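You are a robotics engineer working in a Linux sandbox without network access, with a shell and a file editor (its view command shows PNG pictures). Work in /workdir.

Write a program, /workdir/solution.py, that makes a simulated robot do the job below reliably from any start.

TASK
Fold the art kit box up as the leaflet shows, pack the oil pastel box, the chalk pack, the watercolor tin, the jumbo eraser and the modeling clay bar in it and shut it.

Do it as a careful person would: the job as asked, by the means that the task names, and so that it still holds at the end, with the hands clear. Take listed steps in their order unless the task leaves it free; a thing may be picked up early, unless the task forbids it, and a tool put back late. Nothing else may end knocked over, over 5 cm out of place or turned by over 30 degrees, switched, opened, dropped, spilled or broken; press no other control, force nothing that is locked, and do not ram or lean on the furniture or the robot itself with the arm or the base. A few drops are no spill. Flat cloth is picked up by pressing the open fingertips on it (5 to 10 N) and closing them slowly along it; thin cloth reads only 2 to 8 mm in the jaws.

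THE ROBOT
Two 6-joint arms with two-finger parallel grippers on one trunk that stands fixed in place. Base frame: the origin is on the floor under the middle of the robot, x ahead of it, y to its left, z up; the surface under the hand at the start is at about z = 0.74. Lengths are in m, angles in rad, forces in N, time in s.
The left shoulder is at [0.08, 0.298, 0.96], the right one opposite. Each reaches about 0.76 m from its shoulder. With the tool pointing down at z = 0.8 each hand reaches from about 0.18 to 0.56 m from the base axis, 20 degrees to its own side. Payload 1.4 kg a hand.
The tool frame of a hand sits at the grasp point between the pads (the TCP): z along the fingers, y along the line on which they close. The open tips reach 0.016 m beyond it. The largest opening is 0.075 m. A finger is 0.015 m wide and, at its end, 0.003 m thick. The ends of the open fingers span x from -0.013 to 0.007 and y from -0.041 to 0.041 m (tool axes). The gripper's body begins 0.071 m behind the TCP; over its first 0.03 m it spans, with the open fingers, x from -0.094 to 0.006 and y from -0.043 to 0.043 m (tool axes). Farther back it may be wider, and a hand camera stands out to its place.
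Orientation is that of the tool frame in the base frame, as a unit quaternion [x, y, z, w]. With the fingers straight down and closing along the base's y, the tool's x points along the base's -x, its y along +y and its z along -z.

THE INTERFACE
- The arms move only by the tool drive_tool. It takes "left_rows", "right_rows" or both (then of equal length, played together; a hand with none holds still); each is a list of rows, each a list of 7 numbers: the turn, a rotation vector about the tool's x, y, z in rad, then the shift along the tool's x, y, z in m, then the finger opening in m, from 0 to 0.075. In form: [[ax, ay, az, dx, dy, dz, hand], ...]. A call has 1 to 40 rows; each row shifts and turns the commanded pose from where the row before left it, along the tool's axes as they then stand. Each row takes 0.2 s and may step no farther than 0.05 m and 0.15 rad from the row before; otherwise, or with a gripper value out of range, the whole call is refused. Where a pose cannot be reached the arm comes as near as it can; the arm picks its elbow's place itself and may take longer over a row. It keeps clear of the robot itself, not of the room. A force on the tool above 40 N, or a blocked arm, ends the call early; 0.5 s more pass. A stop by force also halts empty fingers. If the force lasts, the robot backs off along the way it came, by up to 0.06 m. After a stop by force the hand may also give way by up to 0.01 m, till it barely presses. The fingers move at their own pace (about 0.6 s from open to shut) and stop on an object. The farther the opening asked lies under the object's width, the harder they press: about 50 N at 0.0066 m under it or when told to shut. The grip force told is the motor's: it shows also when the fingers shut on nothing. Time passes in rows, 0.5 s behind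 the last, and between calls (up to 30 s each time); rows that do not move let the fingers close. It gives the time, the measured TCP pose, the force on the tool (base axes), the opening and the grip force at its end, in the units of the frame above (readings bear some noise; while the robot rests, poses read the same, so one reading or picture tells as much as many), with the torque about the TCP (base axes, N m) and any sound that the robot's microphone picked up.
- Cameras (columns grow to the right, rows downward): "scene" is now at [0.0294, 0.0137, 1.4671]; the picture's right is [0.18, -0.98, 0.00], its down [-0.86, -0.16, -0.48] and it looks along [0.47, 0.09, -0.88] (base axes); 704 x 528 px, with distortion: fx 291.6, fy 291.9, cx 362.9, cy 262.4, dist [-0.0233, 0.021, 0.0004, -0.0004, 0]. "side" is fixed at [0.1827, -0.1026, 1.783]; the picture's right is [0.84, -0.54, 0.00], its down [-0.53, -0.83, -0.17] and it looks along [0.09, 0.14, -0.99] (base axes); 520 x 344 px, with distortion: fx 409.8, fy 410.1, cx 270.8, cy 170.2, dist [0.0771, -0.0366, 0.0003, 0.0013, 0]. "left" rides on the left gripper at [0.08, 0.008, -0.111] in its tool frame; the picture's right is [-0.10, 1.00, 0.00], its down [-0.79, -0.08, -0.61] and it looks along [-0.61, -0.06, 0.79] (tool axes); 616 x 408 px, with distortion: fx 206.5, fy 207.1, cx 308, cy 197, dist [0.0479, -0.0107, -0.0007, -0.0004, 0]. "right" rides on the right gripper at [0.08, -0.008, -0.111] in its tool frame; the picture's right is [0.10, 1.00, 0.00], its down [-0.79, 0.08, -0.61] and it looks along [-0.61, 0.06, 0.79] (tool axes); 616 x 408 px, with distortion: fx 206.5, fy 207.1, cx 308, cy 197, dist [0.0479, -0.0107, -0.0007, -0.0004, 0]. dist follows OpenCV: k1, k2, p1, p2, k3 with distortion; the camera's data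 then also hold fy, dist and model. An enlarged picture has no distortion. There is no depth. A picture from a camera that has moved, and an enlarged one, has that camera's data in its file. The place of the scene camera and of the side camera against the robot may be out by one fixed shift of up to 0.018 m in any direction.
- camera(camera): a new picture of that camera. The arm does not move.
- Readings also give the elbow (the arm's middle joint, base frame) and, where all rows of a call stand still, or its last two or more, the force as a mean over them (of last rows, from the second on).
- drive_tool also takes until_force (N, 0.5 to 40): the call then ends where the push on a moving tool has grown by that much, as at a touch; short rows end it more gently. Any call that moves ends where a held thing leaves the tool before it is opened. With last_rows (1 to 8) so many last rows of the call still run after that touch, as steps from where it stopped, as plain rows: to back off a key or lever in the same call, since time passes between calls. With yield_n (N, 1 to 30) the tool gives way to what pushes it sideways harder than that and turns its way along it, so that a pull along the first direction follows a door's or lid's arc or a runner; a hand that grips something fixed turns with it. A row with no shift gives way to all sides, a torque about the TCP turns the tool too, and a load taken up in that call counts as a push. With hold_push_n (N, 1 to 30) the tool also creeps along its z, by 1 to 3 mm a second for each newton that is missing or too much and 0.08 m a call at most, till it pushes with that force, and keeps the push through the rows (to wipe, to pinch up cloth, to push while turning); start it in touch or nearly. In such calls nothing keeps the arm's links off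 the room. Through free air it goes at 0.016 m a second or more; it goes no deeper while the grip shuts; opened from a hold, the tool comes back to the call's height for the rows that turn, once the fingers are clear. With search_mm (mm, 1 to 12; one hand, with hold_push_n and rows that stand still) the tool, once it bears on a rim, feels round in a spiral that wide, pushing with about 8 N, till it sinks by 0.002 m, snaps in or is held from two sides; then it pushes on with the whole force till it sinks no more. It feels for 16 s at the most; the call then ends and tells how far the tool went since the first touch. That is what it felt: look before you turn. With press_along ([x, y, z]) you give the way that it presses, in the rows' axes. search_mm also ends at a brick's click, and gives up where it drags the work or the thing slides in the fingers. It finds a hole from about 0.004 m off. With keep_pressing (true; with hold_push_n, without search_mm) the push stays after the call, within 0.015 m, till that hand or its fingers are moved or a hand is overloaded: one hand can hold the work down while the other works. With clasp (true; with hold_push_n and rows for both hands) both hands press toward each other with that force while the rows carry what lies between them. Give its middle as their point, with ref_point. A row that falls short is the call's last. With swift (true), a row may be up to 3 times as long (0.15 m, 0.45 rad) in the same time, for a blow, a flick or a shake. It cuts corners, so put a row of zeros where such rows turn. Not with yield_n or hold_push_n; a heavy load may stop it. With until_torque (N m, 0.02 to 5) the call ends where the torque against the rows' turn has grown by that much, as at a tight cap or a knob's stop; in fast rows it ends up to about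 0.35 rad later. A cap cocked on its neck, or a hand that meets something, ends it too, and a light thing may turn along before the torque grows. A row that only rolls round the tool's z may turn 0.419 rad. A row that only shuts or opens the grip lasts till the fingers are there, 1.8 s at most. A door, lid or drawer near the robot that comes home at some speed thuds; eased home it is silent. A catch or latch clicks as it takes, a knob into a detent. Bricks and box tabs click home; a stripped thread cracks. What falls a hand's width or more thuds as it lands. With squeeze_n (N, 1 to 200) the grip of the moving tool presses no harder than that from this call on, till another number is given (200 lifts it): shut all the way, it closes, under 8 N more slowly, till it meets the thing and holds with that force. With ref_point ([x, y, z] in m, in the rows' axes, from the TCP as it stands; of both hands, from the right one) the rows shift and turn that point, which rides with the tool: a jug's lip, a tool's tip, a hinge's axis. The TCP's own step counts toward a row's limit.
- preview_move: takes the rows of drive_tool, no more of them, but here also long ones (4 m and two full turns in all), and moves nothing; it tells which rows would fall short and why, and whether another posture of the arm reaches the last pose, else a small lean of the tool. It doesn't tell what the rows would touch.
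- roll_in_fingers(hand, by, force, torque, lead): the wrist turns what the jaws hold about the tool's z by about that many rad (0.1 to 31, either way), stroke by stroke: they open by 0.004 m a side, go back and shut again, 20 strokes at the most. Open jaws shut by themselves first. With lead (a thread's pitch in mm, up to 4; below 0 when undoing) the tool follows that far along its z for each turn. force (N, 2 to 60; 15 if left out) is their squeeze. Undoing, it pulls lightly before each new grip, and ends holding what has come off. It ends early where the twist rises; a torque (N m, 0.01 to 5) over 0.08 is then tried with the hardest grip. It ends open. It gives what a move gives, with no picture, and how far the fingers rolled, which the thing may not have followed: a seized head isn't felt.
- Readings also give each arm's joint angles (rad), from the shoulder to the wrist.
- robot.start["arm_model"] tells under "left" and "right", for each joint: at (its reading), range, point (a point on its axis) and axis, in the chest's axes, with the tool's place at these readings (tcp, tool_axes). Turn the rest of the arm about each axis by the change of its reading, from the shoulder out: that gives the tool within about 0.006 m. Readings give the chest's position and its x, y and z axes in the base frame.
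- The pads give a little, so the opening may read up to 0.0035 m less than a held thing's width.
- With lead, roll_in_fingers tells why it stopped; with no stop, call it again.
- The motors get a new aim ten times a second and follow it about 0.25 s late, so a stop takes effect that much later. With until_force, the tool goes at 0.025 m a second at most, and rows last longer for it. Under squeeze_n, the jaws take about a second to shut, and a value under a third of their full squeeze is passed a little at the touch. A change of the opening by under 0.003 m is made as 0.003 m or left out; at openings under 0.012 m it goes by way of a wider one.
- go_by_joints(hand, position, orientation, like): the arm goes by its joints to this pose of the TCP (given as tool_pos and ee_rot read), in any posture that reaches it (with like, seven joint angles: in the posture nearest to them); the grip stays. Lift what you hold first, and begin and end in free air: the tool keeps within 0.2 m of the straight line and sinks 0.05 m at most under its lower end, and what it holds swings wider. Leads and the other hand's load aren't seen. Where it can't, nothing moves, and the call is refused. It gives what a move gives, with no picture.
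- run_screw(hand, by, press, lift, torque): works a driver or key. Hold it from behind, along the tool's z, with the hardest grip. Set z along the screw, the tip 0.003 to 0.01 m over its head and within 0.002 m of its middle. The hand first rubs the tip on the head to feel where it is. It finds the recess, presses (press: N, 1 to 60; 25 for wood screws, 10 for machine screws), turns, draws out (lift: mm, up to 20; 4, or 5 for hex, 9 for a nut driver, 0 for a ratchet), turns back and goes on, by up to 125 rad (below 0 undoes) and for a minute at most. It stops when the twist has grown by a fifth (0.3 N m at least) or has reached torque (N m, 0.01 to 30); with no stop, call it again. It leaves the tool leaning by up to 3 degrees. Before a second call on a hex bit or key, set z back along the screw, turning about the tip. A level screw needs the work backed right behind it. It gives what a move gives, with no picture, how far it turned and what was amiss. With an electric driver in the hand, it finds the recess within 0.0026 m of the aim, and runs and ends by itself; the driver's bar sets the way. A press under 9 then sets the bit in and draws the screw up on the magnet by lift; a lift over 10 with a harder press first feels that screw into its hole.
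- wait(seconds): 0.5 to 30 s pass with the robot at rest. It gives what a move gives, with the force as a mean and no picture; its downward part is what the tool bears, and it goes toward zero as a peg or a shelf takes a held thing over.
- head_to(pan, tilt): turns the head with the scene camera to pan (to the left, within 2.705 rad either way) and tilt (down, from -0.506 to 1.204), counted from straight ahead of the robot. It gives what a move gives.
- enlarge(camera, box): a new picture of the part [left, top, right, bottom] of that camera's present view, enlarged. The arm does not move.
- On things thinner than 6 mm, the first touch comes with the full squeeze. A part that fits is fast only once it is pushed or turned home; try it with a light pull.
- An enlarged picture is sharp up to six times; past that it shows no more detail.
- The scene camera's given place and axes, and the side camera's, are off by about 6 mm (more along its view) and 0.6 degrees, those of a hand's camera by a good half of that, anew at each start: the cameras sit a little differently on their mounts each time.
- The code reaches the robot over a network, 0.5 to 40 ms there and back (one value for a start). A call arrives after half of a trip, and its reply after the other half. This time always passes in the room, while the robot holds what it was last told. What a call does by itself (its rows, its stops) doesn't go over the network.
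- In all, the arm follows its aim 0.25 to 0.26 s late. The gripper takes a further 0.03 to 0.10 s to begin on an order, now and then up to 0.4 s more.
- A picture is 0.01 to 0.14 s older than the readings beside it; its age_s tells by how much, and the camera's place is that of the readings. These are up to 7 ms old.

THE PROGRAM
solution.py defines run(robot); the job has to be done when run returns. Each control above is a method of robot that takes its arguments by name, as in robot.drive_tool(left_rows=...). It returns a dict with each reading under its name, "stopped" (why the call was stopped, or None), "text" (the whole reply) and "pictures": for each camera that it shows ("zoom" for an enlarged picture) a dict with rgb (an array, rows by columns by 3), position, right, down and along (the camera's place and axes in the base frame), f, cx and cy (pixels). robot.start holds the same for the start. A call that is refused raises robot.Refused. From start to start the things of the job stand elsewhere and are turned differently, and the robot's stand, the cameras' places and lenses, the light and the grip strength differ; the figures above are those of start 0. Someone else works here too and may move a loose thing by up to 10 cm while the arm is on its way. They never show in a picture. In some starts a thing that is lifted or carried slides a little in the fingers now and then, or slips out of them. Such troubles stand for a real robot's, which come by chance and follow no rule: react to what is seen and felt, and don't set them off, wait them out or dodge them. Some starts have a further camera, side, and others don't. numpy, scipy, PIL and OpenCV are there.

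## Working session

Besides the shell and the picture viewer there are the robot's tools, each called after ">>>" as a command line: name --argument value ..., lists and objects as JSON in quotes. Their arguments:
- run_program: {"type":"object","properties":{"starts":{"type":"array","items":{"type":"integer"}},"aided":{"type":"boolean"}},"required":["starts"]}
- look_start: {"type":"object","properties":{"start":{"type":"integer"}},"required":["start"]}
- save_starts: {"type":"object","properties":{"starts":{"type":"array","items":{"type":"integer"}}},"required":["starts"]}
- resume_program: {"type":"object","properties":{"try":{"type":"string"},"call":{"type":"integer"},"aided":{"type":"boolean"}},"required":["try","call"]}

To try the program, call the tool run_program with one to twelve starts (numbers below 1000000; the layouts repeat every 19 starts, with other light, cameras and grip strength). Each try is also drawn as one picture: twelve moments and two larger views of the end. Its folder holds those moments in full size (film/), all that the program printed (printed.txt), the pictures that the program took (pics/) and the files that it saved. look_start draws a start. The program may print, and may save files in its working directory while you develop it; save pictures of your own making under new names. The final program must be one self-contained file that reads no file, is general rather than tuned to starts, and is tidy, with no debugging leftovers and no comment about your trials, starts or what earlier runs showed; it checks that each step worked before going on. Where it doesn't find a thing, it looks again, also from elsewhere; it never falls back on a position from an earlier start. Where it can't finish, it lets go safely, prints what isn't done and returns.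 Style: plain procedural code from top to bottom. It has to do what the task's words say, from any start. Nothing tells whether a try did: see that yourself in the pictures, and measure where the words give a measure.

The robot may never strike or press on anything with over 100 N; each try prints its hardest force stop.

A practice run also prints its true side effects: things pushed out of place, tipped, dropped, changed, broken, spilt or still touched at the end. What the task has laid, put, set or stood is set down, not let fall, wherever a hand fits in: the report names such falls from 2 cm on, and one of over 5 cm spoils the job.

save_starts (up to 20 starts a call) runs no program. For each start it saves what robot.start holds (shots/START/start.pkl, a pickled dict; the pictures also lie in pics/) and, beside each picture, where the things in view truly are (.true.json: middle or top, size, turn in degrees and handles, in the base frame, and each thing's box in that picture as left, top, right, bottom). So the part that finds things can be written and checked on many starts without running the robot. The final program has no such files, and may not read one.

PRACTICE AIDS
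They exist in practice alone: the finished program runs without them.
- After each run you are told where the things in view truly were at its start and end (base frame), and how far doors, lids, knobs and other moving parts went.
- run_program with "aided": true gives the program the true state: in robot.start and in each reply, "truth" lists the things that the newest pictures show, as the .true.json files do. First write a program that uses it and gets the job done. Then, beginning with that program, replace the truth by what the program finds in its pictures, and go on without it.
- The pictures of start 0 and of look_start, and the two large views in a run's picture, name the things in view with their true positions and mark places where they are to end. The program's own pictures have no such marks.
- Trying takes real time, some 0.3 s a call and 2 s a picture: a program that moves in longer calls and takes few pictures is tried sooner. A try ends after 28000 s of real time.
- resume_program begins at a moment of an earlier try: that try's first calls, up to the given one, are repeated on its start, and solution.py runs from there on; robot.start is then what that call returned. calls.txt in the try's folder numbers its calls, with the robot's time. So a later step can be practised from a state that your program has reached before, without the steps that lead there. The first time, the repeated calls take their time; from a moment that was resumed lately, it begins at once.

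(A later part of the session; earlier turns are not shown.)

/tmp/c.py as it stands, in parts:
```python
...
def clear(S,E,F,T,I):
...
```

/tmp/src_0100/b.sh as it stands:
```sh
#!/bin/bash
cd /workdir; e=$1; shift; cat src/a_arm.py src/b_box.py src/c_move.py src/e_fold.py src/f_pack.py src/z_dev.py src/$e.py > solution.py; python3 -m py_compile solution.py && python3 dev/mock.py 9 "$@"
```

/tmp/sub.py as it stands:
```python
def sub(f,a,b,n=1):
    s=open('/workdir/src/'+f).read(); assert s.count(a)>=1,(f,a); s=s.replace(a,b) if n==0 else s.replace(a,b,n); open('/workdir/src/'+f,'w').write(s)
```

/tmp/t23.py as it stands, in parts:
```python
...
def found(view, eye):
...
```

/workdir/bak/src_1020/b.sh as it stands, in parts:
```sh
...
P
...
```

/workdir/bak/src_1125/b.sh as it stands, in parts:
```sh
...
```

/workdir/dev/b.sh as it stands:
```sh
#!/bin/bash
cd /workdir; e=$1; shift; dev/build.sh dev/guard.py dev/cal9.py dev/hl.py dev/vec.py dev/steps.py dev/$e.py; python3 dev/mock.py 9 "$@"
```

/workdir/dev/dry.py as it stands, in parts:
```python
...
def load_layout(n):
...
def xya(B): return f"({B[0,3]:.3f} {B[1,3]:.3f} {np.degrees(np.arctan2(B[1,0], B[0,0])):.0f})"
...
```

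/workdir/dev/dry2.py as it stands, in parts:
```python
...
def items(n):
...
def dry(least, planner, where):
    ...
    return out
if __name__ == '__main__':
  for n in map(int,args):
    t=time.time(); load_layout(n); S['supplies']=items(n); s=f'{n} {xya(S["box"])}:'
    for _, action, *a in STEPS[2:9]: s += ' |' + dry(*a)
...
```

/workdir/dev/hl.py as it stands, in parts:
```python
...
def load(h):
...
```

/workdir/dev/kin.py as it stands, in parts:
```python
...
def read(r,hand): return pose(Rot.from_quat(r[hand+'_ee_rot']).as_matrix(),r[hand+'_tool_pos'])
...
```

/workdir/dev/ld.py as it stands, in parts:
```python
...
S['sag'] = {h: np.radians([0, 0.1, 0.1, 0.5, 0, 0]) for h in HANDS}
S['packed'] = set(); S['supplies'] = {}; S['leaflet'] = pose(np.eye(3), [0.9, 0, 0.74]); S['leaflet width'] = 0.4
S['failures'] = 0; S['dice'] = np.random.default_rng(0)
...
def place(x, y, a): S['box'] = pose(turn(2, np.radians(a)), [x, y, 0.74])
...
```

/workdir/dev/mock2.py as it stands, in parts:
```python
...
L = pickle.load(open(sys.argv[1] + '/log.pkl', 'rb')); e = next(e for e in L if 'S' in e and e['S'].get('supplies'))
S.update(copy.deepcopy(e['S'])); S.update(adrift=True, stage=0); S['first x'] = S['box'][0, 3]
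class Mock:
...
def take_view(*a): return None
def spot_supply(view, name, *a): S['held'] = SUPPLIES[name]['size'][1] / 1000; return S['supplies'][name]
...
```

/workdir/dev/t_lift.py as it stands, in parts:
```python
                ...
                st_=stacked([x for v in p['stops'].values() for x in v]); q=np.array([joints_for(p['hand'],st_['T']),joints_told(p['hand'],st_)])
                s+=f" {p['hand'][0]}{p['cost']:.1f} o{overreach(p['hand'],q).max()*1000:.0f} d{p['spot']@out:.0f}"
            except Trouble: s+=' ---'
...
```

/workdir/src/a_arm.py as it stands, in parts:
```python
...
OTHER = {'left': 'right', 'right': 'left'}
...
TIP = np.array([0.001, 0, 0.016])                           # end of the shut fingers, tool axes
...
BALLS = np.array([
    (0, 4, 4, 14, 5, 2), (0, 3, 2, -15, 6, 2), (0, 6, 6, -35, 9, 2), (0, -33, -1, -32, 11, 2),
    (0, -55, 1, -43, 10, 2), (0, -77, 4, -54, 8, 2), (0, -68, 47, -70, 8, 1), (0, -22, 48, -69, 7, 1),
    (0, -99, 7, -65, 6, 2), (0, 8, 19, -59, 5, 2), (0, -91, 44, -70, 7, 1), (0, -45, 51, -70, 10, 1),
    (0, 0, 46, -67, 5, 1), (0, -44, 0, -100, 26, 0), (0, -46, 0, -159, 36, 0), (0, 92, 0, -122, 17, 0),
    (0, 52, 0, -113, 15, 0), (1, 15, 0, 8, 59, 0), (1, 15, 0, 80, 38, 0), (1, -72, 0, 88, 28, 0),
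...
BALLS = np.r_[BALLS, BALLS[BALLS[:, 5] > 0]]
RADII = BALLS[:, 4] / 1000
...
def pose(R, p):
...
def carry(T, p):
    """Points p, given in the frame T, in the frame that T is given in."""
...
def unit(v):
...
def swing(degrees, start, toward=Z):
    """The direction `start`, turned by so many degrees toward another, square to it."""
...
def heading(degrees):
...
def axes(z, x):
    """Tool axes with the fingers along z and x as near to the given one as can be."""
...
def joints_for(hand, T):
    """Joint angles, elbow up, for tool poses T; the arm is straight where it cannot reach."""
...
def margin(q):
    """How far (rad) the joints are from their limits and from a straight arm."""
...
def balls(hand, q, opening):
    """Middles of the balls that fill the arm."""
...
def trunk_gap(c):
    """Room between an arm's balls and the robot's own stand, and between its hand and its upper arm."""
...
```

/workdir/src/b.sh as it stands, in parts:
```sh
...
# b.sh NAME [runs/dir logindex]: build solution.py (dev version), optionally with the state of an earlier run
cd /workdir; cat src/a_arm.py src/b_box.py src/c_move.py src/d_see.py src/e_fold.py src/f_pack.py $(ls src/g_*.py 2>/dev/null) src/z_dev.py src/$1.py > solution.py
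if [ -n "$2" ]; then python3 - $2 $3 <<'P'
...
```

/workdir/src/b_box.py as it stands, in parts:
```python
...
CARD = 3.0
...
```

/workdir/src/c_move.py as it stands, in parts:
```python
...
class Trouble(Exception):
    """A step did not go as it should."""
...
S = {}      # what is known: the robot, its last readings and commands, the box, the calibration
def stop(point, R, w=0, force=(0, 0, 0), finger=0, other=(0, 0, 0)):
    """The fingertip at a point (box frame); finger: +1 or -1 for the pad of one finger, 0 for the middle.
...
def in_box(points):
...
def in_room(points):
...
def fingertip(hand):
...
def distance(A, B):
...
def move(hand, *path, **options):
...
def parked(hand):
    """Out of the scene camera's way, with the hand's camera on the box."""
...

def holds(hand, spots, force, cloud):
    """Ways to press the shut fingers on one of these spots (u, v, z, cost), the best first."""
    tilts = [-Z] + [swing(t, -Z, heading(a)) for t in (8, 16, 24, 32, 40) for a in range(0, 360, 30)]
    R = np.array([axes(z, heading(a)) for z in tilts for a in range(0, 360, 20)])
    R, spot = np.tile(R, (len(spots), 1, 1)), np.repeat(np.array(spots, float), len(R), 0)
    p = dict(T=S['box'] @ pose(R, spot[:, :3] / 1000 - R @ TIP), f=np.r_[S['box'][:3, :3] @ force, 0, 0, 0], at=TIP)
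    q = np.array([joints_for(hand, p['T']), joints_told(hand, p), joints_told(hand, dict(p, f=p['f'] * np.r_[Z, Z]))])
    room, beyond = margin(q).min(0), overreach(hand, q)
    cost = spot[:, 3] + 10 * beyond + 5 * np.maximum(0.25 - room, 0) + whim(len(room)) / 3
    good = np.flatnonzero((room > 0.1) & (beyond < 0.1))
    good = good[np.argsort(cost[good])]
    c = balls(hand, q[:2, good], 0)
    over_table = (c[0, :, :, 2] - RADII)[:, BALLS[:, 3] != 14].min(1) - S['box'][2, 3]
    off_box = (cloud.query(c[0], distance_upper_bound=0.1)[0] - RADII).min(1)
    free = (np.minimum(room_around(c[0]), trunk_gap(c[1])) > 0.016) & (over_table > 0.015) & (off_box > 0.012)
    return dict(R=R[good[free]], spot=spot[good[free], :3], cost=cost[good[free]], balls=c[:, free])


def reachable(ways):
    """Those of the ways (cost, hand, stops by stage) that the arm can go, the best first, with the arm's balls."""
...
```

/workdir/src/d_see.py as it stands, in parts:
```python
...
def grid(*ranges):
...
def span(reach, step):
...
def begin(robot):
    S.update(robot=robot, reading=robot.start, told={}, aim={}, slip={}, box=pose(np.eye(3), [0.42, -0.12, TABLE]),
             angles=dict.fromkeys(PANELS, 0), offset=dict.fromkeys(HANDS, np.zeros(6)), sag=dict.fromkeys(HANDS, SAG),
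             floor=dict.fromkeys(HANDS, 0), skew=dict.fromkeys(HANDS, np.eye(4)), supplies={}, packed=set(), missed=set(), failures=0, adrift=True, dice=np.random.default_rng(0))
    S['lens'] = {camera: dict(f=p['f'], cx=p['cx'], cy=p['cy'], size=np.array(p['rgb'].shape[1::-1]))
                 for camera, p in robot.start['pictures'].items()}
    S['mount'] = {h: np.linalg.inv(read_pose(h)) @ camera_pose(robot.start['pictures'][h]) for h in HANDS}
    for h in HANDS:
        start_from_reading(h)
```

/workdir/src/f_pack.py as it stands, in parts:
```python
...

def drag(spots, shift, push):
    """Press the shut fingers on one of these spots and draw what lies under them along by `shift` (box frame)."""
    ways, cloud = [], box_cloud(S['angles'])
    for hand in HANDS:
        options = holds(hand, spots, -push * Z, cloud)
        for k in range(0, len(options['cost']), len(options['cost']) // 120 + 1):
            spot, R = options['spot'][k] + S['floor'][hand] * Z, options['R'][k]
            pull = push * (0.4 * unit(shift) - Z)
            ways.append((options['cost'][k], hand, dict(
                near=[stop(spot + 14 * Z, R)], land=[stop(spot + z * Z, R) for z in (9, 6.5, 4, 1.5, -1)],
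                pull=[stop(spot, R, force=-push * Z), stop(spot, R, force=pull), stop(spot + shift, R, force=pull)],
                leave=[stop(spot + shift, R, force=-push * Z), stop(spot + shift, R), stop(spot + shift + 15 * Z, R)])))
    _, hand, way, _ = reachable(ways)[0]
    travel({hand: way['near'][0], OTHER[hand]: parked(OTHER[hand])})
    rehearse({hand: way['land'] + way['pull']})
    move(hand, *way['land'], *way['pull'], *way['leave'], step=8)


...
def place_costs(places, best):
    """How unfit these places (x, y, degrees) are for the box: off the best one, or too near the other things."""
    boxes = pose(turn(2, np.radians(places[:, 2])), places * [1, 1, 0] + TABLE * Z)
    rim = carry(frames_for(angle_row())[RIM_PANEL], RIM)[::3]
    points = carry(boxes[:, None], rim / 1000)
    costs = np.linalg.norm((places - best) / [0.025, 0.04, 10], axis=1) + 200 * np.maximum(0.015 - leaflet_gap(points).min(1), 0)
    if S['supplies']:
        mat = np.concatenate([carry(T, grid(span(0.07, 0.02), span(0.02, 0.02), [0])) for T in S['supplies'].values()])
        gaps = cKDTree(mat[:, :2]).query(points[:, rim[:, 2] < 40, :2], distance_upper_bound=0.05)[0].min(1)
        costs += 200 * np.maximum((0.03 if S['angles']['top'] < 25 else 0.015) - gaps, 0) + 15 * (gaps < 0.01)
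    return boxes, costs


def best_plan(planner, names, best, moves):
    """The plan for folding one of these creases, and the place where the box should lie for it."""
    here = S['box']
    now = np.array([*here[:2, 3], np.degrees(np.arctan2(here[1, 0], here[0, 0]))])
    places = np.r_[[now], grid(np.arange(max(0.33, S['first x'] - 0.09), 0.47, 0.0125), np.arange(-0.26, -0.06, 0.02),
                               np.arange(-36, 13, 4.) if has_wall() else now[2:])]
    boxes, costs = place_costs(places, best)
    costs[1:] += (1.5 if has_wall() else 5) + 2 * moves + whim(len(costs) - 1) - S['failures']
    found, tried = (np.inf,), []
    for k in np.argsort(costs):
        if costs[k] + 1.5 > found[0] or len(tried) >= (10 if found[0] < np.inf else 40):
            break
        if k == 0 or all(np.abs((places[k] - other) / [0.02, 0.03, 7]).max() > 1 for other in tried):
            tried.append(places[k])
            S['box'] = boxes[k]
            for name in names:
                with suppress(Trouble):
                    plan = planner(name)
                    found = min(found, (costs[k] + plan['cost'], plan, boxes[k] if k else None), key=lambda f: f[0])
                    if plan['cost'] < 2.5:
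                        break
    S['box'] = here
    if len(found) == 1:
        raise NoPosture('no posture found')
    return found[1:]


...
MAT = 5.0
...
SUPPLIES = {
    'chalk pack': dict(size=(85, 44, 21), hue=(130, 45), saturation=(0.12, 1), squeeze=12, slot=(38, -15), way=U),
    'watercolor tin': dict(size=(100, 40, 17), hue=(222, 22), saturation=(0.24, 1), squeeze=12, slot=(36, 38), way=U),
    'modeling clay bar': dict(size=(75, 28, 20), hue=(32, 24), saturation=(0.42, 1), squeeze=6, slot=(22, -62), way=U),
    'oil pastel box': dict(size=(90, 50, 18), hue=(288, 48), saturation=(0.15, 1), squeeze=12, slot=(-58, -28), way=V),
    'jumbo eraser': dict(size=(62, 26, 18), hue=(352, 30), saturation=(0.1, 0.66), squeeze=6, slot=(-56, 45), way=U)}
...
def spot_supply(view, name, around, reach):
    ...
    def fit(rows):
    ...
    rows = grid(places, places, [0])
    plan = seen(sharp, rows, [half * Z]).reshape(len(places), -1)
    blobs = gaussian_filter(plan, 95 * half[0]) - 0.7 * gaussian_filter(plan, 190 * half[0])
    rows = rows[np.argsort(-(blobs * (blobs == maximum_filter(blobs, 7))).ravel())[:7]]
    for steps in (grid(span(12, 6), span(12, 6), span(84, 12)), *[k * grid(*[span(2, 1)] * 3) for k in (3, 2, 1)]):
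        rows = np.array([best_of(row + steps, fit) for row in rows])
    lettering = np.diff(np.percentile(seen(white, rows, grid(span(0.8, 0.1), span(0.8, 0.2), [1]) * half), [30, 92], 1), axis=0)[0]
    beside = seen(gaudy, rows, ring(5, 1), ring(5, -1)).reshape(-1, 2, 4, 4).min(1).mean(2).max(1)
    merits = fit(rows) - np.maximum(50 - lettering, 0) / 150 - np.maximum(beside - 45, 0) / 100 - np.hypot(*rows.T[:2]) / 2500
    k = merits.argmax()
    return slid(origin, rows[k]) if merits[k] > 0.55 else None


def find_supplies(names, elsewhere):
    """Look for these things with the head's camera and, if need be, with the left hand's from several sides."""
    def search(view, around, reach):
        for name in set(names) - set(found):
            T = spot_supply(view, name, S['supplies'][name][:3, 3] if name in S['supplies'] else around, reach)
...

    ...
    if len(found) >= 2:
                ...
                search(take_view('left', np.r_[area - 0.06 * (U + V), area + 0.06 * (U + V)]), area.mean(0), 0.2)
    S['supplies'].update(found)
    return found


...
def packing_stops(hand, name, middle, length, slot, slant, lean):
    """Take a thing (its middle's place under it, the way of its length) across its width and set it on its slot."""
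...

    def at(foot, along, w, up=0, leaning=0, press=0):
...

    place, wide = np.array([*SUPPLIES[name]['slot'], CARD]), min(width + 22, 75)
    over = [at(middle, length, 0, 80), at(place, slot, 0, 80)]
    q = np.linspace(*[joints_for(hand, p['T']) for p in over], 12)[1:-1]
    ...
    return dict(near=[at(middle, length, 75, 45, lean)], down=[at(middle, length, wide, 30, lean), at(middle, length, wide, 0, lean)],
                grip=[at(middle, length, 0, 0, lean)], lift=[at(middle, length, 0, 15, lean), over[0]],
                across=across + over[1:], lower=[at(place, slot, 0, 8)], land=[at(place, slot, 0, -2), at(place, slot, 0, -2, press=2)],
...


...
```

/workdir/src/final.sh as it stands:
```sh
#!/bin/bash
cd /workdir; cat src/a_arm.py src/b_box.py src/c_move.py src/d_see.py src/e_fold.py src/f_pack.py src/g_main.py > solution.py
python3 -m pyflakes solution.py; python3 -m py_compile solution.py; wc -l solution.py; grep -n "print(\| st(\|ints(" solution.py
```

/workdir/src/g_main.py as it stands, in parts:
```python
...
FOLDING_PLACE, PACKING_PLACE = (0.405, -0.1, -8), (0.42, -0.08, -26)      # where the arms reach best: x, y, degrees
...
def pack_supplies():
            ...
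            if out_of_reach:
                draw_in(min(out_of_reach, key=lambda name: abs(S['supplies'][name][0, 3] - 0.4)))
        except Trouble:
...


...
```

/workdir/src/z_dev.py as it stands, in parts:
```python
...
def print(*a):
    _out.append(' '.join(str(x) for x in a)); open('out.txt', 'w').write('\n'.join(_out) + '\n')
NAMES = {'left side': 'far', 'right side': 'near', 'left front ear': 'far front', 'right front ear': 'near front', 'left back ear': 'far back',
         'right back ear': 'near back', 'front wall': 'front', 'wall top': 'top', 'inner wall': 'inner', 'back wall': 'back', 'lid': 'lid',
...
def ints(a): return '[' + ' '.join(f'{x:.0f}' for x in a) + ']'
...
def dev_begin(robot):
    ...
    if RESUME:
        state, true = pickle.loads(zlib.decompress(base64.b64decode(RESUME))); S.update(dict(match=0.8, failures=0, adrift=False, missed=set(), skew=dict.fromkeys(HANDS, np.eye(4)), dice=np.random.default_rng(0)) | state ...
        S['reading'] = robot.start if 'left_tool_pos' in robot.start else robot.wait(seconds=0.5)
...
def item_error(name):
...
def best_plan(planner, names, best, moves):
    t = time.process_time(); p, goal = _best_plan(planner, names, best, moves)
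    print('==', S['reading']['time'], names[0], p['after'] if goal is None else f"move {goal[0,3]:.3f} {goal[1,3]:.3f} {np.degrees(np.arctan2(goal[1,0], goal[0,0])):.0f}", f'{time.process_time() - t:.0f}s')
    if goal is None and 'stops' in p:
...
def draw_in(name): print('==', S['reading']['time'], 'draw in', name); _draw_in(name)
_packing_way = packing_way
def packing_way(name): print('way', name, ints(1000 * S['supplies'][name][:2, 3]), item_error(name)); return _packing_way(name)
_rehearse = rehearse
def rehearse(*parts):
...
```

View /tmp/v.png

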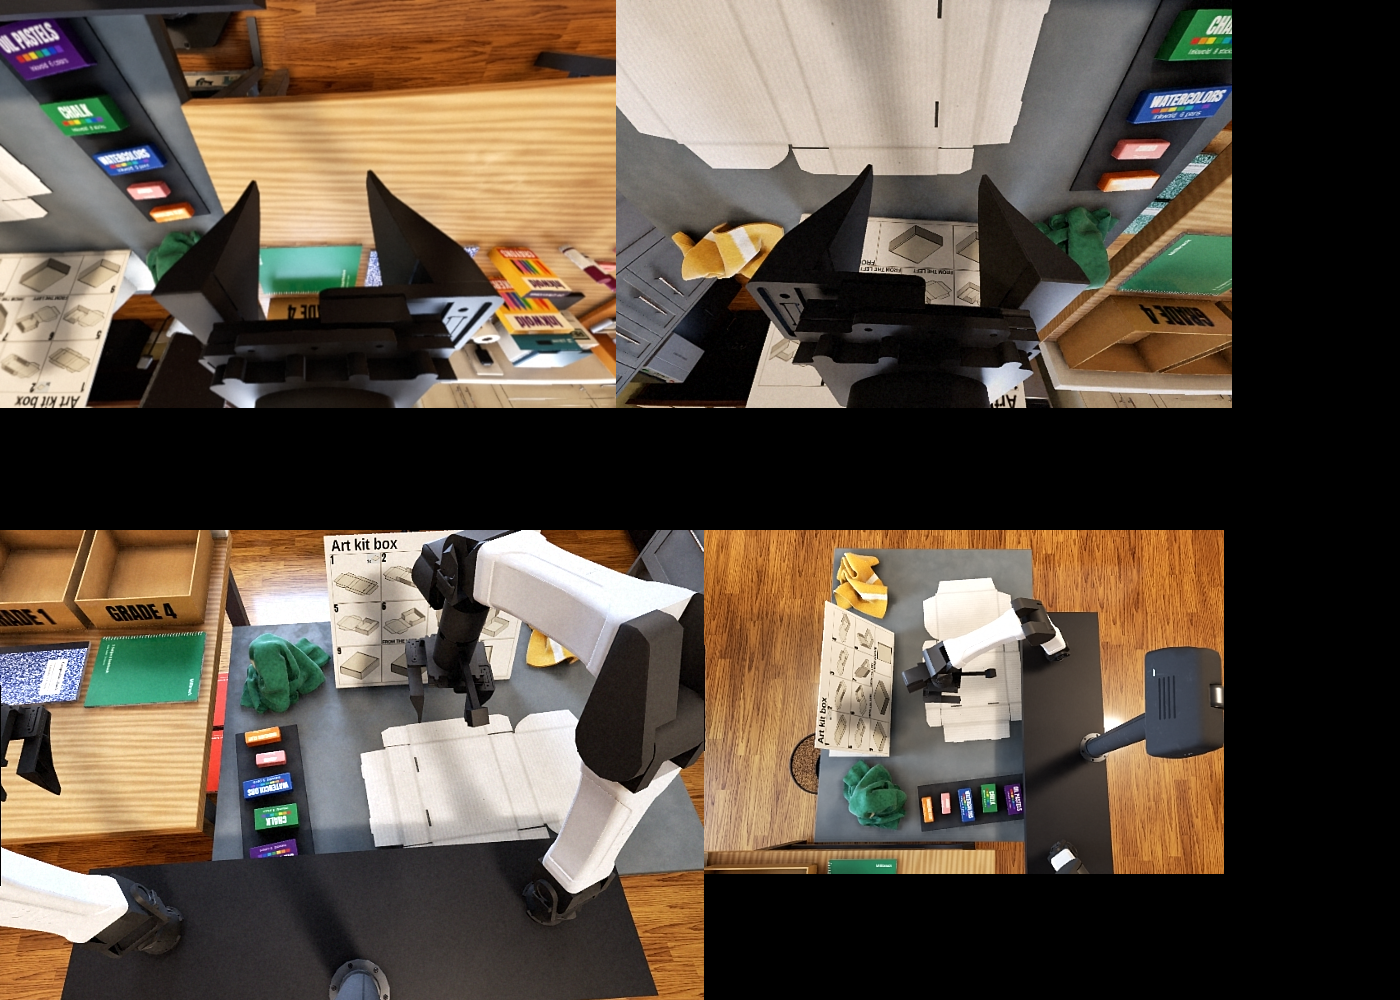

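```bash
cd /workdir; python3 - <<'E'
exec(open('/tmp/sub.py').read())
sub('f_pack.py','''def drag(spots, shift, push):
    """Press the shut fingers on one of these spots and draw what lies under them along by `shift` (box frame)."""''',
'''def drag(spots, shift, push, hover=0):
    """Press the shut fingers on one of these spots, or hold them so high over it, and draw them along by `shift`."""''')
sub('f_pack.py',"spot, R = options['spot'][k] + S['floor'][hand] * Z, options['R'][k]","spot, R = options['spot'][k] + (hover + S['floor'][hand]) * Z, options['R'][k]")
sub('f_pack.py',"near=[stop(spot + 14 * Z, R)], land=","near=[stop(spot + (14 + hover) * Z, R)], land=")
sub('f_pack.py',"stop(spot + shift, R), stop(spot + shift + 15 * Z, R)])))","stop(spot + shift, R),\n                       stop(spot + shift - hover * unit(shift) + (15 + hover) * Z, R)])))")
sub('f_pack.py','''    if S['supplies']:
        mat = np.concatenate([carry(T, grid(span(0.07, 0.02), span(0.02, 0.02), [0])) for T in S['supplies'].values()])''',
'''    if S['mat']:
        mat = np.concatenate([carry(T, grid(span(0.07, 0.02), span(0.02, 0.02), [0])) for T in S['mat']])''')
sub('f_pack.py',"    S['supplies'].update(found)\n","    S['supplies'].update(found)\n    S['mat'] = S['mat'] or list(found.values())\n")
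sub('d_see.py',"supplies={}, packed=set()","supplies={}, mat=[], packed=set()")
sub('f_pack.py',"    merits = fit(rows) - np.maximum(50 - lettering, 0) / 150 - np.maximum(beside - 45, 0) / 100 - np.hypot(*rows.T[:2]) / 2500",
"    away = np.hypot(*rows.T[:2])\n    merits = fit(rows) - np.maximum(50 - lettering, 0) / 150 * np.clip(away / 100, 0.4, 1) - np.maximum(beside - 45, 0) / 100 - away / 2500")
s=open('/workdir/src/f_pack.py').read()
i=s.index('def packing_way(name)')
s=s[:i]+'''def packing_ways(name):
    T = np.linalg.inv(S['box']) @ S['supplies'][name]
    middle = T[:3, 3] * [1000, 1000, 0] + MAT * Z
    leans = np.degrees(np.arcsin(span(10, 5) / SUPPLIES[name]['size'][1]))
    return [(slant / 30 + abs(lean) / 5 + (hand == 'right'), hand,
             packing_stops(hand, name, middle, a * T[:3, 0], b * SUPPLIES[name]['way'], slant, lean))
            for hand in HANDS for a in (1, -1) for b in (1, -1) for slant in (0, 10, 20, 28) for lean in leans]


def plan_packing(name):
    cost, hand, way, _ = reachable(packing_ways(name))[0]
    return dict(cost=cost, hand=hand, way=way)


def pack(name):
    """Go over a thing, look at it closely, take it and set it in the box."""
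    _, hand, way = plan_packing(name).values()
    for _ in range(3):
        if distance(S['aim'][hand]['T'], way['near'][0]['T'])[0] > 0.01:
            travel({hand: way['near'][0], OTHER[hand]: parked(OTHER[hand])})
        before = S['supplies'][name]
        T = spot_supply(take_view(hand, carry(before, grid([-0.08, 0.07], [-0.1, 0.1], [0]))), name, before[:3, 3], 0.04)
        if T is None and name not in S['missed']:
            S['missed'].add(name)
            raise Trouble(f'the {name} is not where it was')
        if T is None:
            break
        S['supplies'][name] = T
        _, hand, way = plan_packing(name).values()
        if np.all(np.array(distance(S['aim'][hand]['T'], way['near'][0]['T'])) < [0.02, 0.25]):
            break
    rehearse({hand: [p for stage in ('near', 'down', 'lift', 'across', 'land') for p in way[stage]]})
    move(hand, *way['near'], *way['down'], step=10)
    move(hand, *way['grip'], rest=7, squeeze_n=SUPPLIES[name]['squeeze'])
    if not 12 < 1000 * S['reading'][hand + '_gripper_width'] < SUPPLIES[name]['size'][1] + 10:
        raise Trouble(f'no hold on the {name}')
    move(hand, *way['lift'], *way['across'], *way['lower'], holding=True, step=20)
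    move(hand, *way['land'], holding=True, step=3)
    if S['reading'][hand + '_gripper_width'] < 0.012:
        raise Trouble(f'the {name} has slipped out')
    if fingertip(hand)[2] > 35:
        move(hand, *way['across'][::-1], *way['lift'][::-1], *way['grip'], holding=True, step=12)
        raise Trouble(f'something is in the way of the {name}')
    move(hand, *way['leave'], step=12, squeeze_n=200)
    S['supplies'][name] = S['box'] @ pose(axes(Z, SUPPLIES[name]['way']), np.array([*SUPPLIES[name]['slot'], CARD]) / 1000)
    S['packed'].add(name)


def draw_in(name):
    """Slide a thing that lies too far off, or too near the stand, toward the middle of the left hand's reach:
    with the fingertips behind it or, if they cannot get there, on top of it."""
    T, (_, width, height) = S['supplies'][name], SUPPLIES[name]['size']
    way = T[:3, 1] * np.sign(T[0, 1] * (0.4 - T[0, 3])) @ S['box'][:3, :3]
    foot, shift = in_box(T[:3, 3]) * [1, 1, 0], np.clip(1000 * abs(T[0, 3] - 0.4) - 90, 70, 160) * way
    try:
        drag([(*(foot - (width / 2 + 14) * way), 0)], shift, 0, MAT + 5)
    except NoPosture:
        drag([(*(foot + (MAT + height) * Z + d * width * way), 3 * abs(d + 0.1)) for d in (-0.2, 0, 0.2, 0.35)],
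             shift, SUPPLIES[name]['squeeze'])


def bring_in_reach(name):
    """Move the box if that is enough for packing this thing; else move the thing."""
    goal = None
    with suppress(NoPosture):
        reachable([(cost, hand, dict(take=way['near'] + way['down'] + way['lift'])) for cost, hand, way in packing_ways(name)])
        goal = best_plan(plan_packing, [name], PACKING_PLACE, 0)[1]
    if goal is None:
        draw_in(name)
    else:
        move_box(goal)
'''
open('/workdir/src/f_pack.py','w').write(s)
sub('g_main.py',"draw_in(min(out_of_reach","bring_in_reach(min(out_of_reach")
sub('z_dev.py','''_packing_way = packing_way
def packing_way(name): print('way', name, ints(1000 * S['supplies'][name][:2, 3]), item_error(name)); return _packing_way(name)''',
'''_plan_packing = plan_packing
def plan_packing(name):
    p = _plan_packing(name)
    if sys._getframe(1).f_code.co_name == 'pack': print('way', name, ints(1000 * S['supplies'][name][:2, 3]), item_error(name), p['hand'], round(p['cost'], 1))
    return p''')
sub('z_dev.py',"p['after'] if goal is None","p.get('after') if goal is None")
sub('z_dev.py',"dict(match=0.8, failures=0,","dict(mat=[], match=0.8, failures=0,")
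E
sed -i "s/S\['packed'\] = set(); S\['supplies'\] = {};/S['packed'] = set(); S['supplies'] = {}; S['mat'] = [];/" dev/ld.py
sed -i "s/load_layout(n); S\['supplies'\]=items(n);/load_layout(n); S['supplies']=items(n); S['mat']=list(S['supplies'].values());/" dev/dry2.py
sed -i "s/S.update(adrift=True, stage=0);/S.update(adrift=True, stage=0, mat=list(S['supplies'].values()));/" dev/mock2.py
cat > dev/t_items.py <<'E'
import sys; args=sys.argv[1:]; sys.argv=sys.argv[:1]
exec(open('/workdir/dev/dry.py').read())
class Got(Exception): pass
def travel(goals):
    h=[h for h in goals if goals[h]['T'][2,3]<0.9][0]; T=goals[h]['T']; raise Got(f"{h[0]} tip{ints(1000*carry(T,TIP))} z{T[:3,2].round(1)} x{T[:3,0].round(1)}")
def move_box(goal): raise Got('box ' + xya(goal))
for n in map(int,args):
    S.clear(); S.update(pickle.load(open(f'/tmp/dry_{n}.pkl','rb'))); S['mat']=list(S['supplies'].values()); s=f'{n}:'
    for name,T in sorted(S['supplies'].items(), key=lambda i:i[1][0,3]):
        try: p=plan_packing(name)
        except NoPosture:
            s+=f" | {name.split()[-2][:3]} {ints(1000*T[:2,3])}"; t=time.time()
            try: bring_in_reach(name)
            except Got as g: s+=f' {g} {time.time()-t:.0f}s'
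            except NoPosture: s+=' FAIL'
    print(s, 'leaflet', xya(S['leaflet']))
E
cat /tmp/d1.txt | tail -4; python3 dev/t_items.py 10 4 12 13 14 15 18
```

```text
6 (0.348 -0.230 -3): | r3.4 r1.4 ->(0.380 -0.160 -4) r6.8 r3.1 | r2.0 l0.7 r1.2 l2.6 | l0.7 l1.2 l0.9 ->(0.405 -0.100 -8) l1.5 | r1.1 r2.0 | ->(0.393 -0.100 -24) r1.5 | r1.2 r1.6 r1.6 r3.2 | r0.6
     | cla [213 176] x l0.9 x | jum [272 180] l0.0 l0.0 l0.0 | wat [334 159] l0.0 l0.7 l0.7 | cha [408 160] l0.0 l0.9 l0.9 | pas [483 138] l0.0 l0.0 l0.1 || shut  0.7 39s
0 (0.416 -0.031 -36): | r1.6 r1.2 ->(0.405 -0.100 -16) l2.4 l1.7 | l0.8 r1.2 r2.7 ->(0.405 -0.100 -8) l2.1 | l0.9 l1.0 l0.7 l1.7 | r1.1 r2.0 | ->(0.418 -0.080 -28) r1.3 | r1.4 r1.7 r1.4 r2.0 | r0.7
     | cla [229 246] l5.1 l0.9 x | jum [283 270] l0.0 l0.0 l0.0 | wat [348 271] l0.0 l0.7 l0.7 | cha [417 297] l0.0 l0.9 l0.9 | pas [496 301] l0.0 l0.0 l0.0 || shut  1.3 48s
10: | cla [516 98] box (0.393 -0.140 -36) 5s leaflet (0.558 -0.142 10)
4: | pas [188 151] l tip[198 153 777] z[-0.4 -0.3 -0.8] x[-0.2  0.9 -0.2] 1s leaflet (0.583 -0.200 2)
12: | pas [580 148] l tip[619 149 774] z[ 0.4 -0.5 -0.8] x[-0.7 -0.7  0.2] 1s leaflet (0.669 -0.203 -4)
13: | pas [597 165] l tip[636 161 774] z[ 0.6 -0.3 -0.8] x[-0.4 -0.9  0.1] 1s leaflet (0.736 -0.021 -2)
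14: | pas [624 254] l tip[663 258 774] z[ 0.5 -0.2 -0.8] x[-0.  -1.   0.2] 1s leaflet (0.660 -0.139 6)
15: | pas [617 118] l tip[656 120 774] z[ 0.6 -0.3 -0.8] x[-0.3 -0.9  0.1] 1s leaflet (0.753 -0.180 4)
18: | cha [588 254] l tip[624 258 774] z[ 0.5  0.4 -0.8] x[-0.5  0.9  0.1] 1s | pas [667 253] l tip[705 260 774] z[ 0.6  0.1 -0.8] x[0.1 1.  0.2] 1s leaflet (0.698 -0.023 6)
```

```bash
cd /workdir; python3 dev/t_items.py 0 6 9 7 16; cat > /tmp/t1.py <<'E'
import sys; args=sys.argv[1:]; sys.argv=sys.argv[:1]
exec(open('/workdir/dev/dry2.py').read().replace("if __name__ == '__main__':\n  for","if 0:\n  for"))
for n in (6,):
    load_layout(n); S['supplies']=items(n); S['mat']=list(S['supplies'].values()); print(xya(S['box']), xya(S['leaflet']))
    _ps = plan_side
    def plan_side(name):
        try: p = _ps(name)
        except Trouble: print('   ', xya(S['box']), name, 'x'); raise
        print('   ', xya(S['box']), name, p['hand'], round(p['cost'],1), place_costs(np.array([[*S['box'][:2,3], np.degrees(np.arctan2(S['box'][1,0],S['box'][0,0]))]]), FOLDING_PLACE)[1].round(1)); return p
    print(dry({'far': 76, 'near': 76}, plan_side, FOLDING_PLACE))
E
python3 /tmp/t1.py
```

```text
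0: | cla [229 246] l tip[224 245 779] z[-0.1  0.2 -1. ] x[-0.9  0.4  0.2] 15s leaflet (0.623 -0.052 -10)
6: | cla [213 176] l tip[213 176 779] z[-0.3 -0.2 -0.9] x[-0.2  1.  -0.2] 1s leaflet (0.557 -0.246 4)
9: leaflet (0.603 -0.119 0)
7: leaflet (0.577 -0.038 -6)
16: leaflet (0.611 -0.066 -0)
(0.348 -0.230 -3) (0.557 -0.246 4)
    (0.348 -0.230 -3) far right 3.4 [4.]
    (0.348 -0.230 -3) near x
    (0.348 -0.230 -3) far right 1.4 [4.]
    (0.380 -0.160 -4) near right 6.8 [1.8]
    (0.355 -0.160 -8) near x
    (0.348 -0.230 -3) near x
    (0.380 -0.180 4) near x
    (0.355 -0.160 -16) near x
    (0.380 -0.200 -4) near x
    (0.355 -0.160 0) near x
    (0.368 -0.200 -12) near x
    (0.355 -0.160 8) near x
    (0.355 -0.200 -4) near x
    (0.380 -0.160 -4) near right 6.8 [1.8]
    (0.355 -0.160 -8) near x
    (0.380 -0.180 4) near x
    (0.355 -0.160 -16) near x
    (0.380 -0.200 -4) near x
    (0.355 -0.160 0) near x
    (0.368 -0.200 -12) near x
    (0.355 -0.160 8) near x
    (0.355 -0.200 -4) near x
    (0.330 -0.160 -8) near x
    (0.380 -0.160 -4) near right 3.1 [1.8]
 r3.4 r1.4 ->(0.380 -0.160 -4) r6.8 r3.1
```

```bash
cd /workdir; grep -h "^==\|^plan\|^look\|trouble" runs/105_start6/out.txt | head -24 | cut -c1-170; cat > /tmp/t1.py <<'E'
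import sys; args=sys.argv[1:]; sys.argv=sys.argv[:1]
exec(open('/workdir/dev/dry2.py').read().replace("if __name__ == '__main__':\n  for","if 0:\n  for"))
load_layout(6); S['supplies']=items(6); S['mat']=list(S['supplies'].values()); print(xya(S['box']), xya(S['leaflet']))
S['angles']|={'far':86,'far front':-28,'far back':-28}
for y in (-0.1,-0.16,-0.22):
  for x in (0.355,0.38,0.405):
    s=f'{x} {y}: '
    for a in (-36,-24,-16,-8,0,8):
        place(x,y,a); pc=place_costs(np.array([[x,y,a]]), FOLDING_PLACE)[1][0]
        try: p=plan_side('near'); s+=f" {p['hand'][0]}{p['cost']:.1f}"
        except Trouble: s+='    x'
        s+=f'+{pc:4.1f} '
    print(s)
E
python3 /tmp/t1.py
```

```text
== 110.9 far {'far': 14} 1s
plan 3.29 right [136 53 16] [[-0.21, 0.97, -0.14], [-0.07, -0.16, -0.98]] [-45.  60.   3.] [[0.77, 0.64, -0.02], [0.07, -0.12, -0.99]]
look 0 @64 m1.00 0.348 -0.229 -3 far=14(14) | err [2 1] -0.1
== 164.8 far {'far': 86, 'far front': -28, 'far back': -28} 1s
plan 1.41 right [135 7 16] [[-0.21, -0.97, -0.14], [-0.07, 0.16, -0.98]] [-20.  30.   3.] [[0.5, 0.87, -0.0], [0.35, -0.2, -0.91]]
look 1 @78 m0.99 0.348 -0.229 -3 far=94(94) far_front=-43(-42) far_back=-42(-42) | err [1 1] 0.7
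== 204.2 near move 0.343 -0.180 -24 3s
look 2 @84 m0.91 0.340 -0.182 -24  | err [1 1] -0.1
== 220.7 near move 0.343 -0.220 -24 5s
look 3 @90 m0.92 0.342 -0.212 -25  | err [1 1] 0.3
== 238.8 near {'near': 14} 4s
plan 6.76 left [-136 53 16] [[-0.21, -0.97, 0.14], [0.07, -0.16, -0.98]] [-25.  40.   3.] [[-0.37, -0.9, 0.23], [-0.53, 0.0, -0.85]]
look 4 @102 m0.92 0.342 -0.212 -25 near=10(10) | err [0 0] 0.3
== 269.7 near {'near': 86, 'near front': -28, 'near back': -28} 5s
plan 2.2 left [-135 53 17] [[-0.2, -0.94, 0.28], [0.05, -0.29, -0.96]] [20.  0.  3.] [[-1.0, 0.0, 0.0], [0.0, 0.14, -0.99]]
look 5 @114 m0.91 0.345 -0.214 -26 near=90(90) near_front=-23(-23) near_back=-27(-27) | err [0 0] 0.1
== 309.5 pack chalk pack
== 335.3 pack watercolor tin
== 359.7 pack modeling clay bar
== 359.7 pack oil pastel box
== 383.8 pack jumbo eraser
== 406.3 draw in modeling clay bar
look 6 @150 m0.90 0.345 -0.214 -26  | err [1 0] 0.1
== 422.2 pack modeling clay bar
(0.348 -0.230 -3) (0.557 -0.246 4)
0.355 -0.1:  l3.5+27.9  l3.9+24.7  l5.4+22.3     x+22.6     x+22.4     x+22.7 
0.38 -0.1:  l2.8+32.1  l2.6+27.2  l4.2+23.3     x+21.2     x+21.0  l3.6+25.7 
0.405 -0.1:  l2.8+36.4  l2.8+29.7  l3.5+25.2  l3.2+22.0  l3.1+22.9  l2.9+30.8 
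0.355 -0.16:  l3.5+ 9.1  l3.9+ 5.4     x+ 2.6     x+ 2.5     x+ 2.8     x+ 3.0 
0.38 -0.16:  l2.8+14.6  l3.5+ 8.8     x+ 6.4  r4.6+ 3.3     x+ 2.6  l4.9+ 7.9 
0.405 -0.16:  l2.8+19.7  l3.1+13.9  l3.2+11.0  l2.8+ 8.0  l2.1+ 5.6  l2.7+13.1 
0.355 -0.22:  l3.2+ 9.0  l4.8+ 4.3     x+ 3.7     x+ 3.6     x+ 3.7     x+ 3.9 
0.38 -0.22:  l2.8+13.7  l4.3+ 8.9     x+ 6.6     x+ 3.8     x+ 3.3     x+ 5.4 
0.405 -0.22:  l2.9+18.6  l3.4+13.7  l3.3+11.4  l3.6+ 8.6  l2.9+ 5.4     x+10.0 
```

```bash
cd /workdir; python3 - <<'E'
exec(open('/tmp/sub.py').read())
sub('f_pack.py',"len(tried) >= (10 if found[0] < np.inf else 40)","len(tried) >= (10 if found[0] < 7.5 else 36)")
sub('f_pack.py',"    over = [at(middle, length, 0, 80), at(place, slot, 0, 80)]","    inward = np.clip(1000 * (0.4 - in_room(middle)[0]), -40, 40) * S['box'][0, :3]\n    over = [at(middle + inward, length, 0, 80), at(place, slot, 0, 80)]")
sub('f_pack.py',"lift=[at(middle, length, 0, 15, lean), over[0]]","lift=[at(middle, length, 0, 32, lean), over[0]]")
sub('f_pack.py',"for slant in (0, 10, 20, 28) for lean in leans]","for slant in (0, 10, 20, 28, -10, -20) for lean in leans]")
sub('f_pack.py',"return [(slant / 30 + abs(lean) / 5","return [(abs(slant) / 30 + abs(lean) / 5")
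E
cat > /tmp/t2.py <<'E'
import sys; args=sys.argv[1:]; sys.argv=sys.argv[:1]
exec(open('/workdir/dev/dry.py').read())
for n in (0,6,9,7,16,1,11,10,12,13,18):
    S.clear(); S.update(pickle.load(open(f'/tmp/dry_{n}.pkl','rb'))); S['mat']=list(S['supplies'].values()); s=f'{n}:'
    L=sorted(S['supplies'].items(), key=lambda i:i[1][0,3])
    for name,T in L[:1]+L[3:]:
        s+=f" | {name.split()[-2][:3]} {ints(1000*T[:2,3])} {np.degrees(np.arctan2(T[1,0],T[0,0]))%180:.0f}"
        try: p=plan_packing(name); R=p['way']['grip'][0]['T']; s+=f" {p['hand'][0]}{p['cost']:.1f} z{R[:3,2].round(1)} x{R[:3,0].round(1)}"
        except NoPosture: s+=' x'
    print(s)
E
python3 /tmp/t2.py
```

```text
0: | cla [229 246] 104 x | cha [417 297] 100 l0.9 z[ 0.1 -0.5 -0.9] x[-0.2  0.9 -0.5] | pas [496 301] 104 l0.0 z[ 0.  0. -1.] x[ 0.2 -1.   0. ]
6: | cla [213 176] 84 x | cha [408 160] 80 l0.9 z[-0.1 -0.5 -0.9] x[ 0.2  0.9 -0.5] | pas [483 138] 84 l0.1 z[ 0.  0. -1.] x[-0.1 -1.   0. ]
9: | cla [227 188] 104 r4.3 z[-0.3  0.4 -0.9] x[ 0.2 -0.9 -0.5] | cha [416 239] 100 l0.9 z[ 0.1 -0.5 -0.9] x[-0.2  0.9 -0.5] | pas [494 243] 104 l0.0 z[ 0.  0. -1.] x[ 0.2 -1.   0. ]
7: | cla [239 251] 92 l3.2 z[-0.2 -0.5 -0.9] x[-0.   0.9 -0.5] | cha [434 262] 88 l0.9 z[ 0.   0.5 -0.9] x[-0.  -0.9 -0.5] | pas [512 250] 92 l0.0 z[ 0.  0. -1.] x[ 0. -1.  0.]
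16: | cla [242 318] 81 l3.8 z[-0.1  0.5 -0.9] x[-0.1 -0.9 -0.5] | cha [435 292] 77 l0.9 z[ 0.1  0.5 -0.9] x[-0.2 -0.9 -0.5] | pas [509 265] 81 l0.1 z[ 0.  0. -1.] x[-0.2 -1.   0. ]
1: | cla [246 157] 81 l1.1 z[-0.1 -0.5 -0.9] x[ 0.1  0.9 -0.5] | cha [439 131] 77 l0.9 z[-0.1 -0.5 -0.9] x[ 0.2  0.9 -0.5] | pas [513 103] 81 l0.0 z[ 0.  0. -1.] x[-0.2 -1.   0. ]
11: | pas [242 159] 88 l0.8 z[ 0.  0. -1.] x[0. 1. 0.] | jum [455 131] 84 l0.0 z[ 0.  0. -1.] x[0.1 1.  0. ] | cla [514 139] 88 l0.9 z[-0.  -0.5 -0.9] x[ 0.   0.9 -0.5]
10: | pas [243 96] 93 l1.1 z[ 0.  -0.2 -1. ] x[-0.1  1.  -0.2] | jum [458 86] 89 l0.0 z[ 0.  0. -1.] x[0. 1. 0.] | cla [516 98] 93 x
12: | cla [307 146] 92 l0.9 z[ 0.  -0.5 -0.9] x[-0.   0.9 -0.5] | cha [501 160] 88 l0.9 z[-0.  -0.5 -0.9] x[ 0.   0.9 -0.5] | pas [580 148] 92 l0.7 z[ 0.  -0.3 -0.9] x[ 0.  -0.9  0.3]
13: | cla [327 203] 84 l0.9 z[-0.  -0.5 -0.9] x[ 0.1  0.9 -0.5] | cha [521 188] 80 l0.9 z[ 0.1  0.5 -0.9] x[-0.2 -0.9 -0.5] | pas [597 165] 84 l2.0 z[ 0.1 -0.2 -1. ] x[-0.1 -1.   0.2]
18: | cla [396 216] 100 l0.9 z[ 0.1 -0.5 -0.9] x[-0.2  0.9 -0.5] | cha [588 254] 96 l1.4 z[ 0.  -0.5 -0.9] x[-0.1  0.9 -0.5] | pas [667 253] 100 x
```

```bash
cd /workdir; cat > /tmp/t3.py <<'E'
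import sys; args=sys.argv[1:]; sys.argv=sys.argv[:1]
exec(open('/workdir/dev/dry.py').read())
for n,name in ((0,'modeling clay bar'),(6,'modeling clay bar'),(4,'oil pastel box')):
    S.clear(); S.update(pickle.load(open(f'/tmp/dry_{n}.pkl','rb')))
    T=S['supplies'][name]; w=SUPPLIES[name]['size'][1]/2000; way=T[:3,1]*np.sign(T[0,1])
    tilts=[(t,a) for t in range(0,72,6) for a in range(0,360,15)]
    R=np.array([axes(swing(t,-Z,heading(a)),heading(b)) for t,a in tilts for b in range(0,360,10)]); tt=np.repeat(tilts,36,0)
    for back in (0.006,0.014):
      for al in (-0.02,0,0.02):
        tip=T[:3,3]*[1,1,0]+0.75*Z-(w+back)*way+al*T[:3,0]; s=f'{n} {back} {al} {ints(1000*tip)}'
        for h in HANDS:
            q=joints_for(h,pose(R,tip-R@TIP)); c=balls(h,q,0); g=trunk_gap(c); low=(c[...,2]-RADII)[:,BALLS[:,3]<-20].min(1)-0.74
            ok=(margin(q)>0.05)&(low>0.028)
            for lim in (0.006,0.016):
                k=np.flatnonzero(ok&(g>lim)); s+=f' |{h[0]} {len(k)} '+(str(tt[k[0]]) if len(k) else '')
        print(s)
E
python3 /tmp/t3.py
```

```text
0 0.006 -0.02 [205 261 750] |l 461 [ 12 150] |l 264 [ 18 150] |r 15 [ 18 135] |r 6 [ 24 135]
0 0.006 0 [210 241 750] |l 561 [  6 165] |l 344 [ 18 135] |r 35 [ 12 135] |r 19 [ 18 135]
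0 0.006 0.02 [214 222 750] |l 670 [  6 135] |l 414 [ 18 135] |r 83 [ 12 120] |r 46 [ 18 135]
0 0.014 -0.02 [197 259 750] |l 328 [ 18 135] |l 161 [ 24 150] |r 10 [ 18 135] |r 2 [ 48 135]
0 0.014 0 [202 239 750] |l 412 [ 12 165] |l 233 [ 18 150] |r 32 [ 18 135] |r 15 [ 18 150]
0 0.014 0.02 [207 220 750] |l 497 [ 12 135] |l 293 [ 18 150] |r 65 [ 12 135] |r 30 [ 18 150]
6 0.006 -0.02 [195 198 750] |l 288 [ 18 135] |l 36 [ 24 165] |r 48 [ 18 135] |r 3 [ 42 150]
6 0.006 0 [193 178 750] |l 257 [ 18 150] |l 2 [ 48 180] |r 76 [ 18 150] |r 0 
6 0.006 0.02 [191 158 750] |l 227 [ 18 150] |l 0  |r 77 [ 18 150] |r 0 
6 0.014 -0.02 [187 199 750] |l 176 [ 18 165] |l 0  |r 29 [ 18 165] |r 0 
6 0.014 0 [185 179 750] |l 33 [ 24 165] |l 0  |r 4 [ 24 165] |r 0 
6 0.014 0.02 [183 159 750] |l 3 [ 48 180] |l 0  |r 1 [ 48 165] |r 0 
4 0.006 -0.02 [161 126 750] |l 0  |l 0  |r 0  |r 0 
4 0.006 0 [157 146 750] |l 0  |l 0  |r 0  |r 0 
4 0.006 0.02 [154 166 750] |l 0  |l 0  |r 0  |r 0 
4 0.014 -0.02 [153 125 750] |l 0  |l 0  |r 0  |r 0 
4 0.014 0 [149 145 750] |l 0  |l 0  |r 0  |r 0 
4 0.014 0.02 [146 165 750] |l 0  |l 0  |r 0  |r 0 
```

```bash
cd /workdir; python3 - <<'E'
exec(open('/tmp/sub.py').read())
sub('c_move.py',"def holds(hand, spots, force, cloud):","def holds(hand, spots, force, cloud, clear=0.016):")
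sub('c_move.py',"trunk_gap(c[1])) > 0.016)","trunk_gap(c[1])) > clear)")
sub('f_pack.py',"options = holds(hand, spots, -push * Z, cloud)","options = holds(hand, spots, -push * Z, cloud, 0.006)")
sub('f_pack.py',"drag([(*(foot - (width / 2 + 14) * way), 0)], shift, 0, MAT + 5)","drag([(*(foot - (width / 2 + gap) * way), (15 - gap) / 5) for gap in (15, 9)], shift, 0, MAT + 5)")
E
python3 dev/t_items.py 0 6 4 14 15 18
```

```text
0: | cla [229 246] l tip[201 239 774] z[-0.6 -0.  -0.8] x[ 0.2  1.  -0.2] 23s leaflet (0.623 -0.052 -10)
6: | cla [213 176] l tip[190 178 774] z[-0.6 -0.1 -0.8] x[-0.1 -1.   0.2] 1s leaflet (0.557 -0.246 4)
4: | pas [188 151] l tip[198 153 777] z[-0.4 -0.3 -0.8] x[-0.2  0.9 -0.2] 2s leaflet (0.583 -0.200 2)
14: leaflet (0.660 -0.139 6)
15: leaflet (0.753 -0.180 4)
18: | pas [667 253] l tip[706 260 774] z[ 0.6  0.1 -0.8] x[0.1 1.  0.2] 1s leaflet (0.698 -0.023 6)
```

```bash
cd /workdir; src/b.sh x8; export OMP_NUM_THREADS=1; (python3 dev/mock2.py /workdir/runs/104_start25 > /tmp/m1.txt 2>&1; cp /tmp/mock/out.txt /tmp/o1.txt) ; cat /tmp/m1.txt; grep "^==\|trouble\|TROUBLE\|CRASH\|^way" /tmp/o1.txt | cut -c1-110
```

```text
mock t=603.4 cpu=41 preview max [33.     0.729  2.607]
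Traceback (most recent call last):
  File "/workdir/dev/mock2.py", line 32, in <module>
    try: job(range(2, 11))
         ~~~^^^^^^^^^^^^^^
  File "<string>", line 1998, in job
  File "<string>", line 1781, in pack_supplies
  File "/workdir/dev/mock2.py", line 27, in find_supplies
    def find_supplies(names, elsewhere): return {n: S['supplies'][n] for n in names}
                                                    ~~~~~~~~~~~~~^^^
KeyError: 'watercolor tin'
== 0 far {'far': 14} 1s
== 36.5 far {'far': 86, 'far front': -28, 'far back': -28} 1s
== 73.8 near move 0.393 -0.220 0 12s
== 92.7 near {'near': 14} 1s
== 119.4 near {'near': 86, 'near front': -28, 'near back': -28} 1s
== 153.3 far front {'near back': 83} 1s
== 178.4 far front {'near front': 83} 2s
== 199.9 far front {'far back': 83} 1s
== 223.6 far front move 0.355 -0.160 -8 2s
== 234.7 far front {'far front': 83} 1s
== 259.8 inner {'front': 10, 'top': 4, 'inner': 3} 1s
== 285.5 inner {'front': 10, 'top': 54, 'inner': 3} 1s
== 316.6 inner move 0.405 -0.100 -4 1s
== 329.9 inner {'front': 43, 'top': 55, 'inner': 3} 1s
== 353.6 inner {'far': 90, 'near': 90, 'far front': 90, 'near front': 90, 'front': 90, 'top': 82, 'inner': 97}
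== 381.2 back {'back': 4, 'lid': 5} 1s
== 401.5 back {'back': 20, 'lid': 23} 1s
== 427.0 back move 0.393 -0.100 -24 2s
== 439.7 back {'back': 42, 'lid': 27} 1s
== 468.3 far wing {'far wing': 70} 0s
== 495.6 far wing {'far wing': 99} 0s
== 520.1 near wing {'near wing': 70} 0s
== 548.2 near wing {'near wing': 99} 0s
== 575.7 flap {'back': 5, 'lid': 22, 'flap': 58} 1s
```

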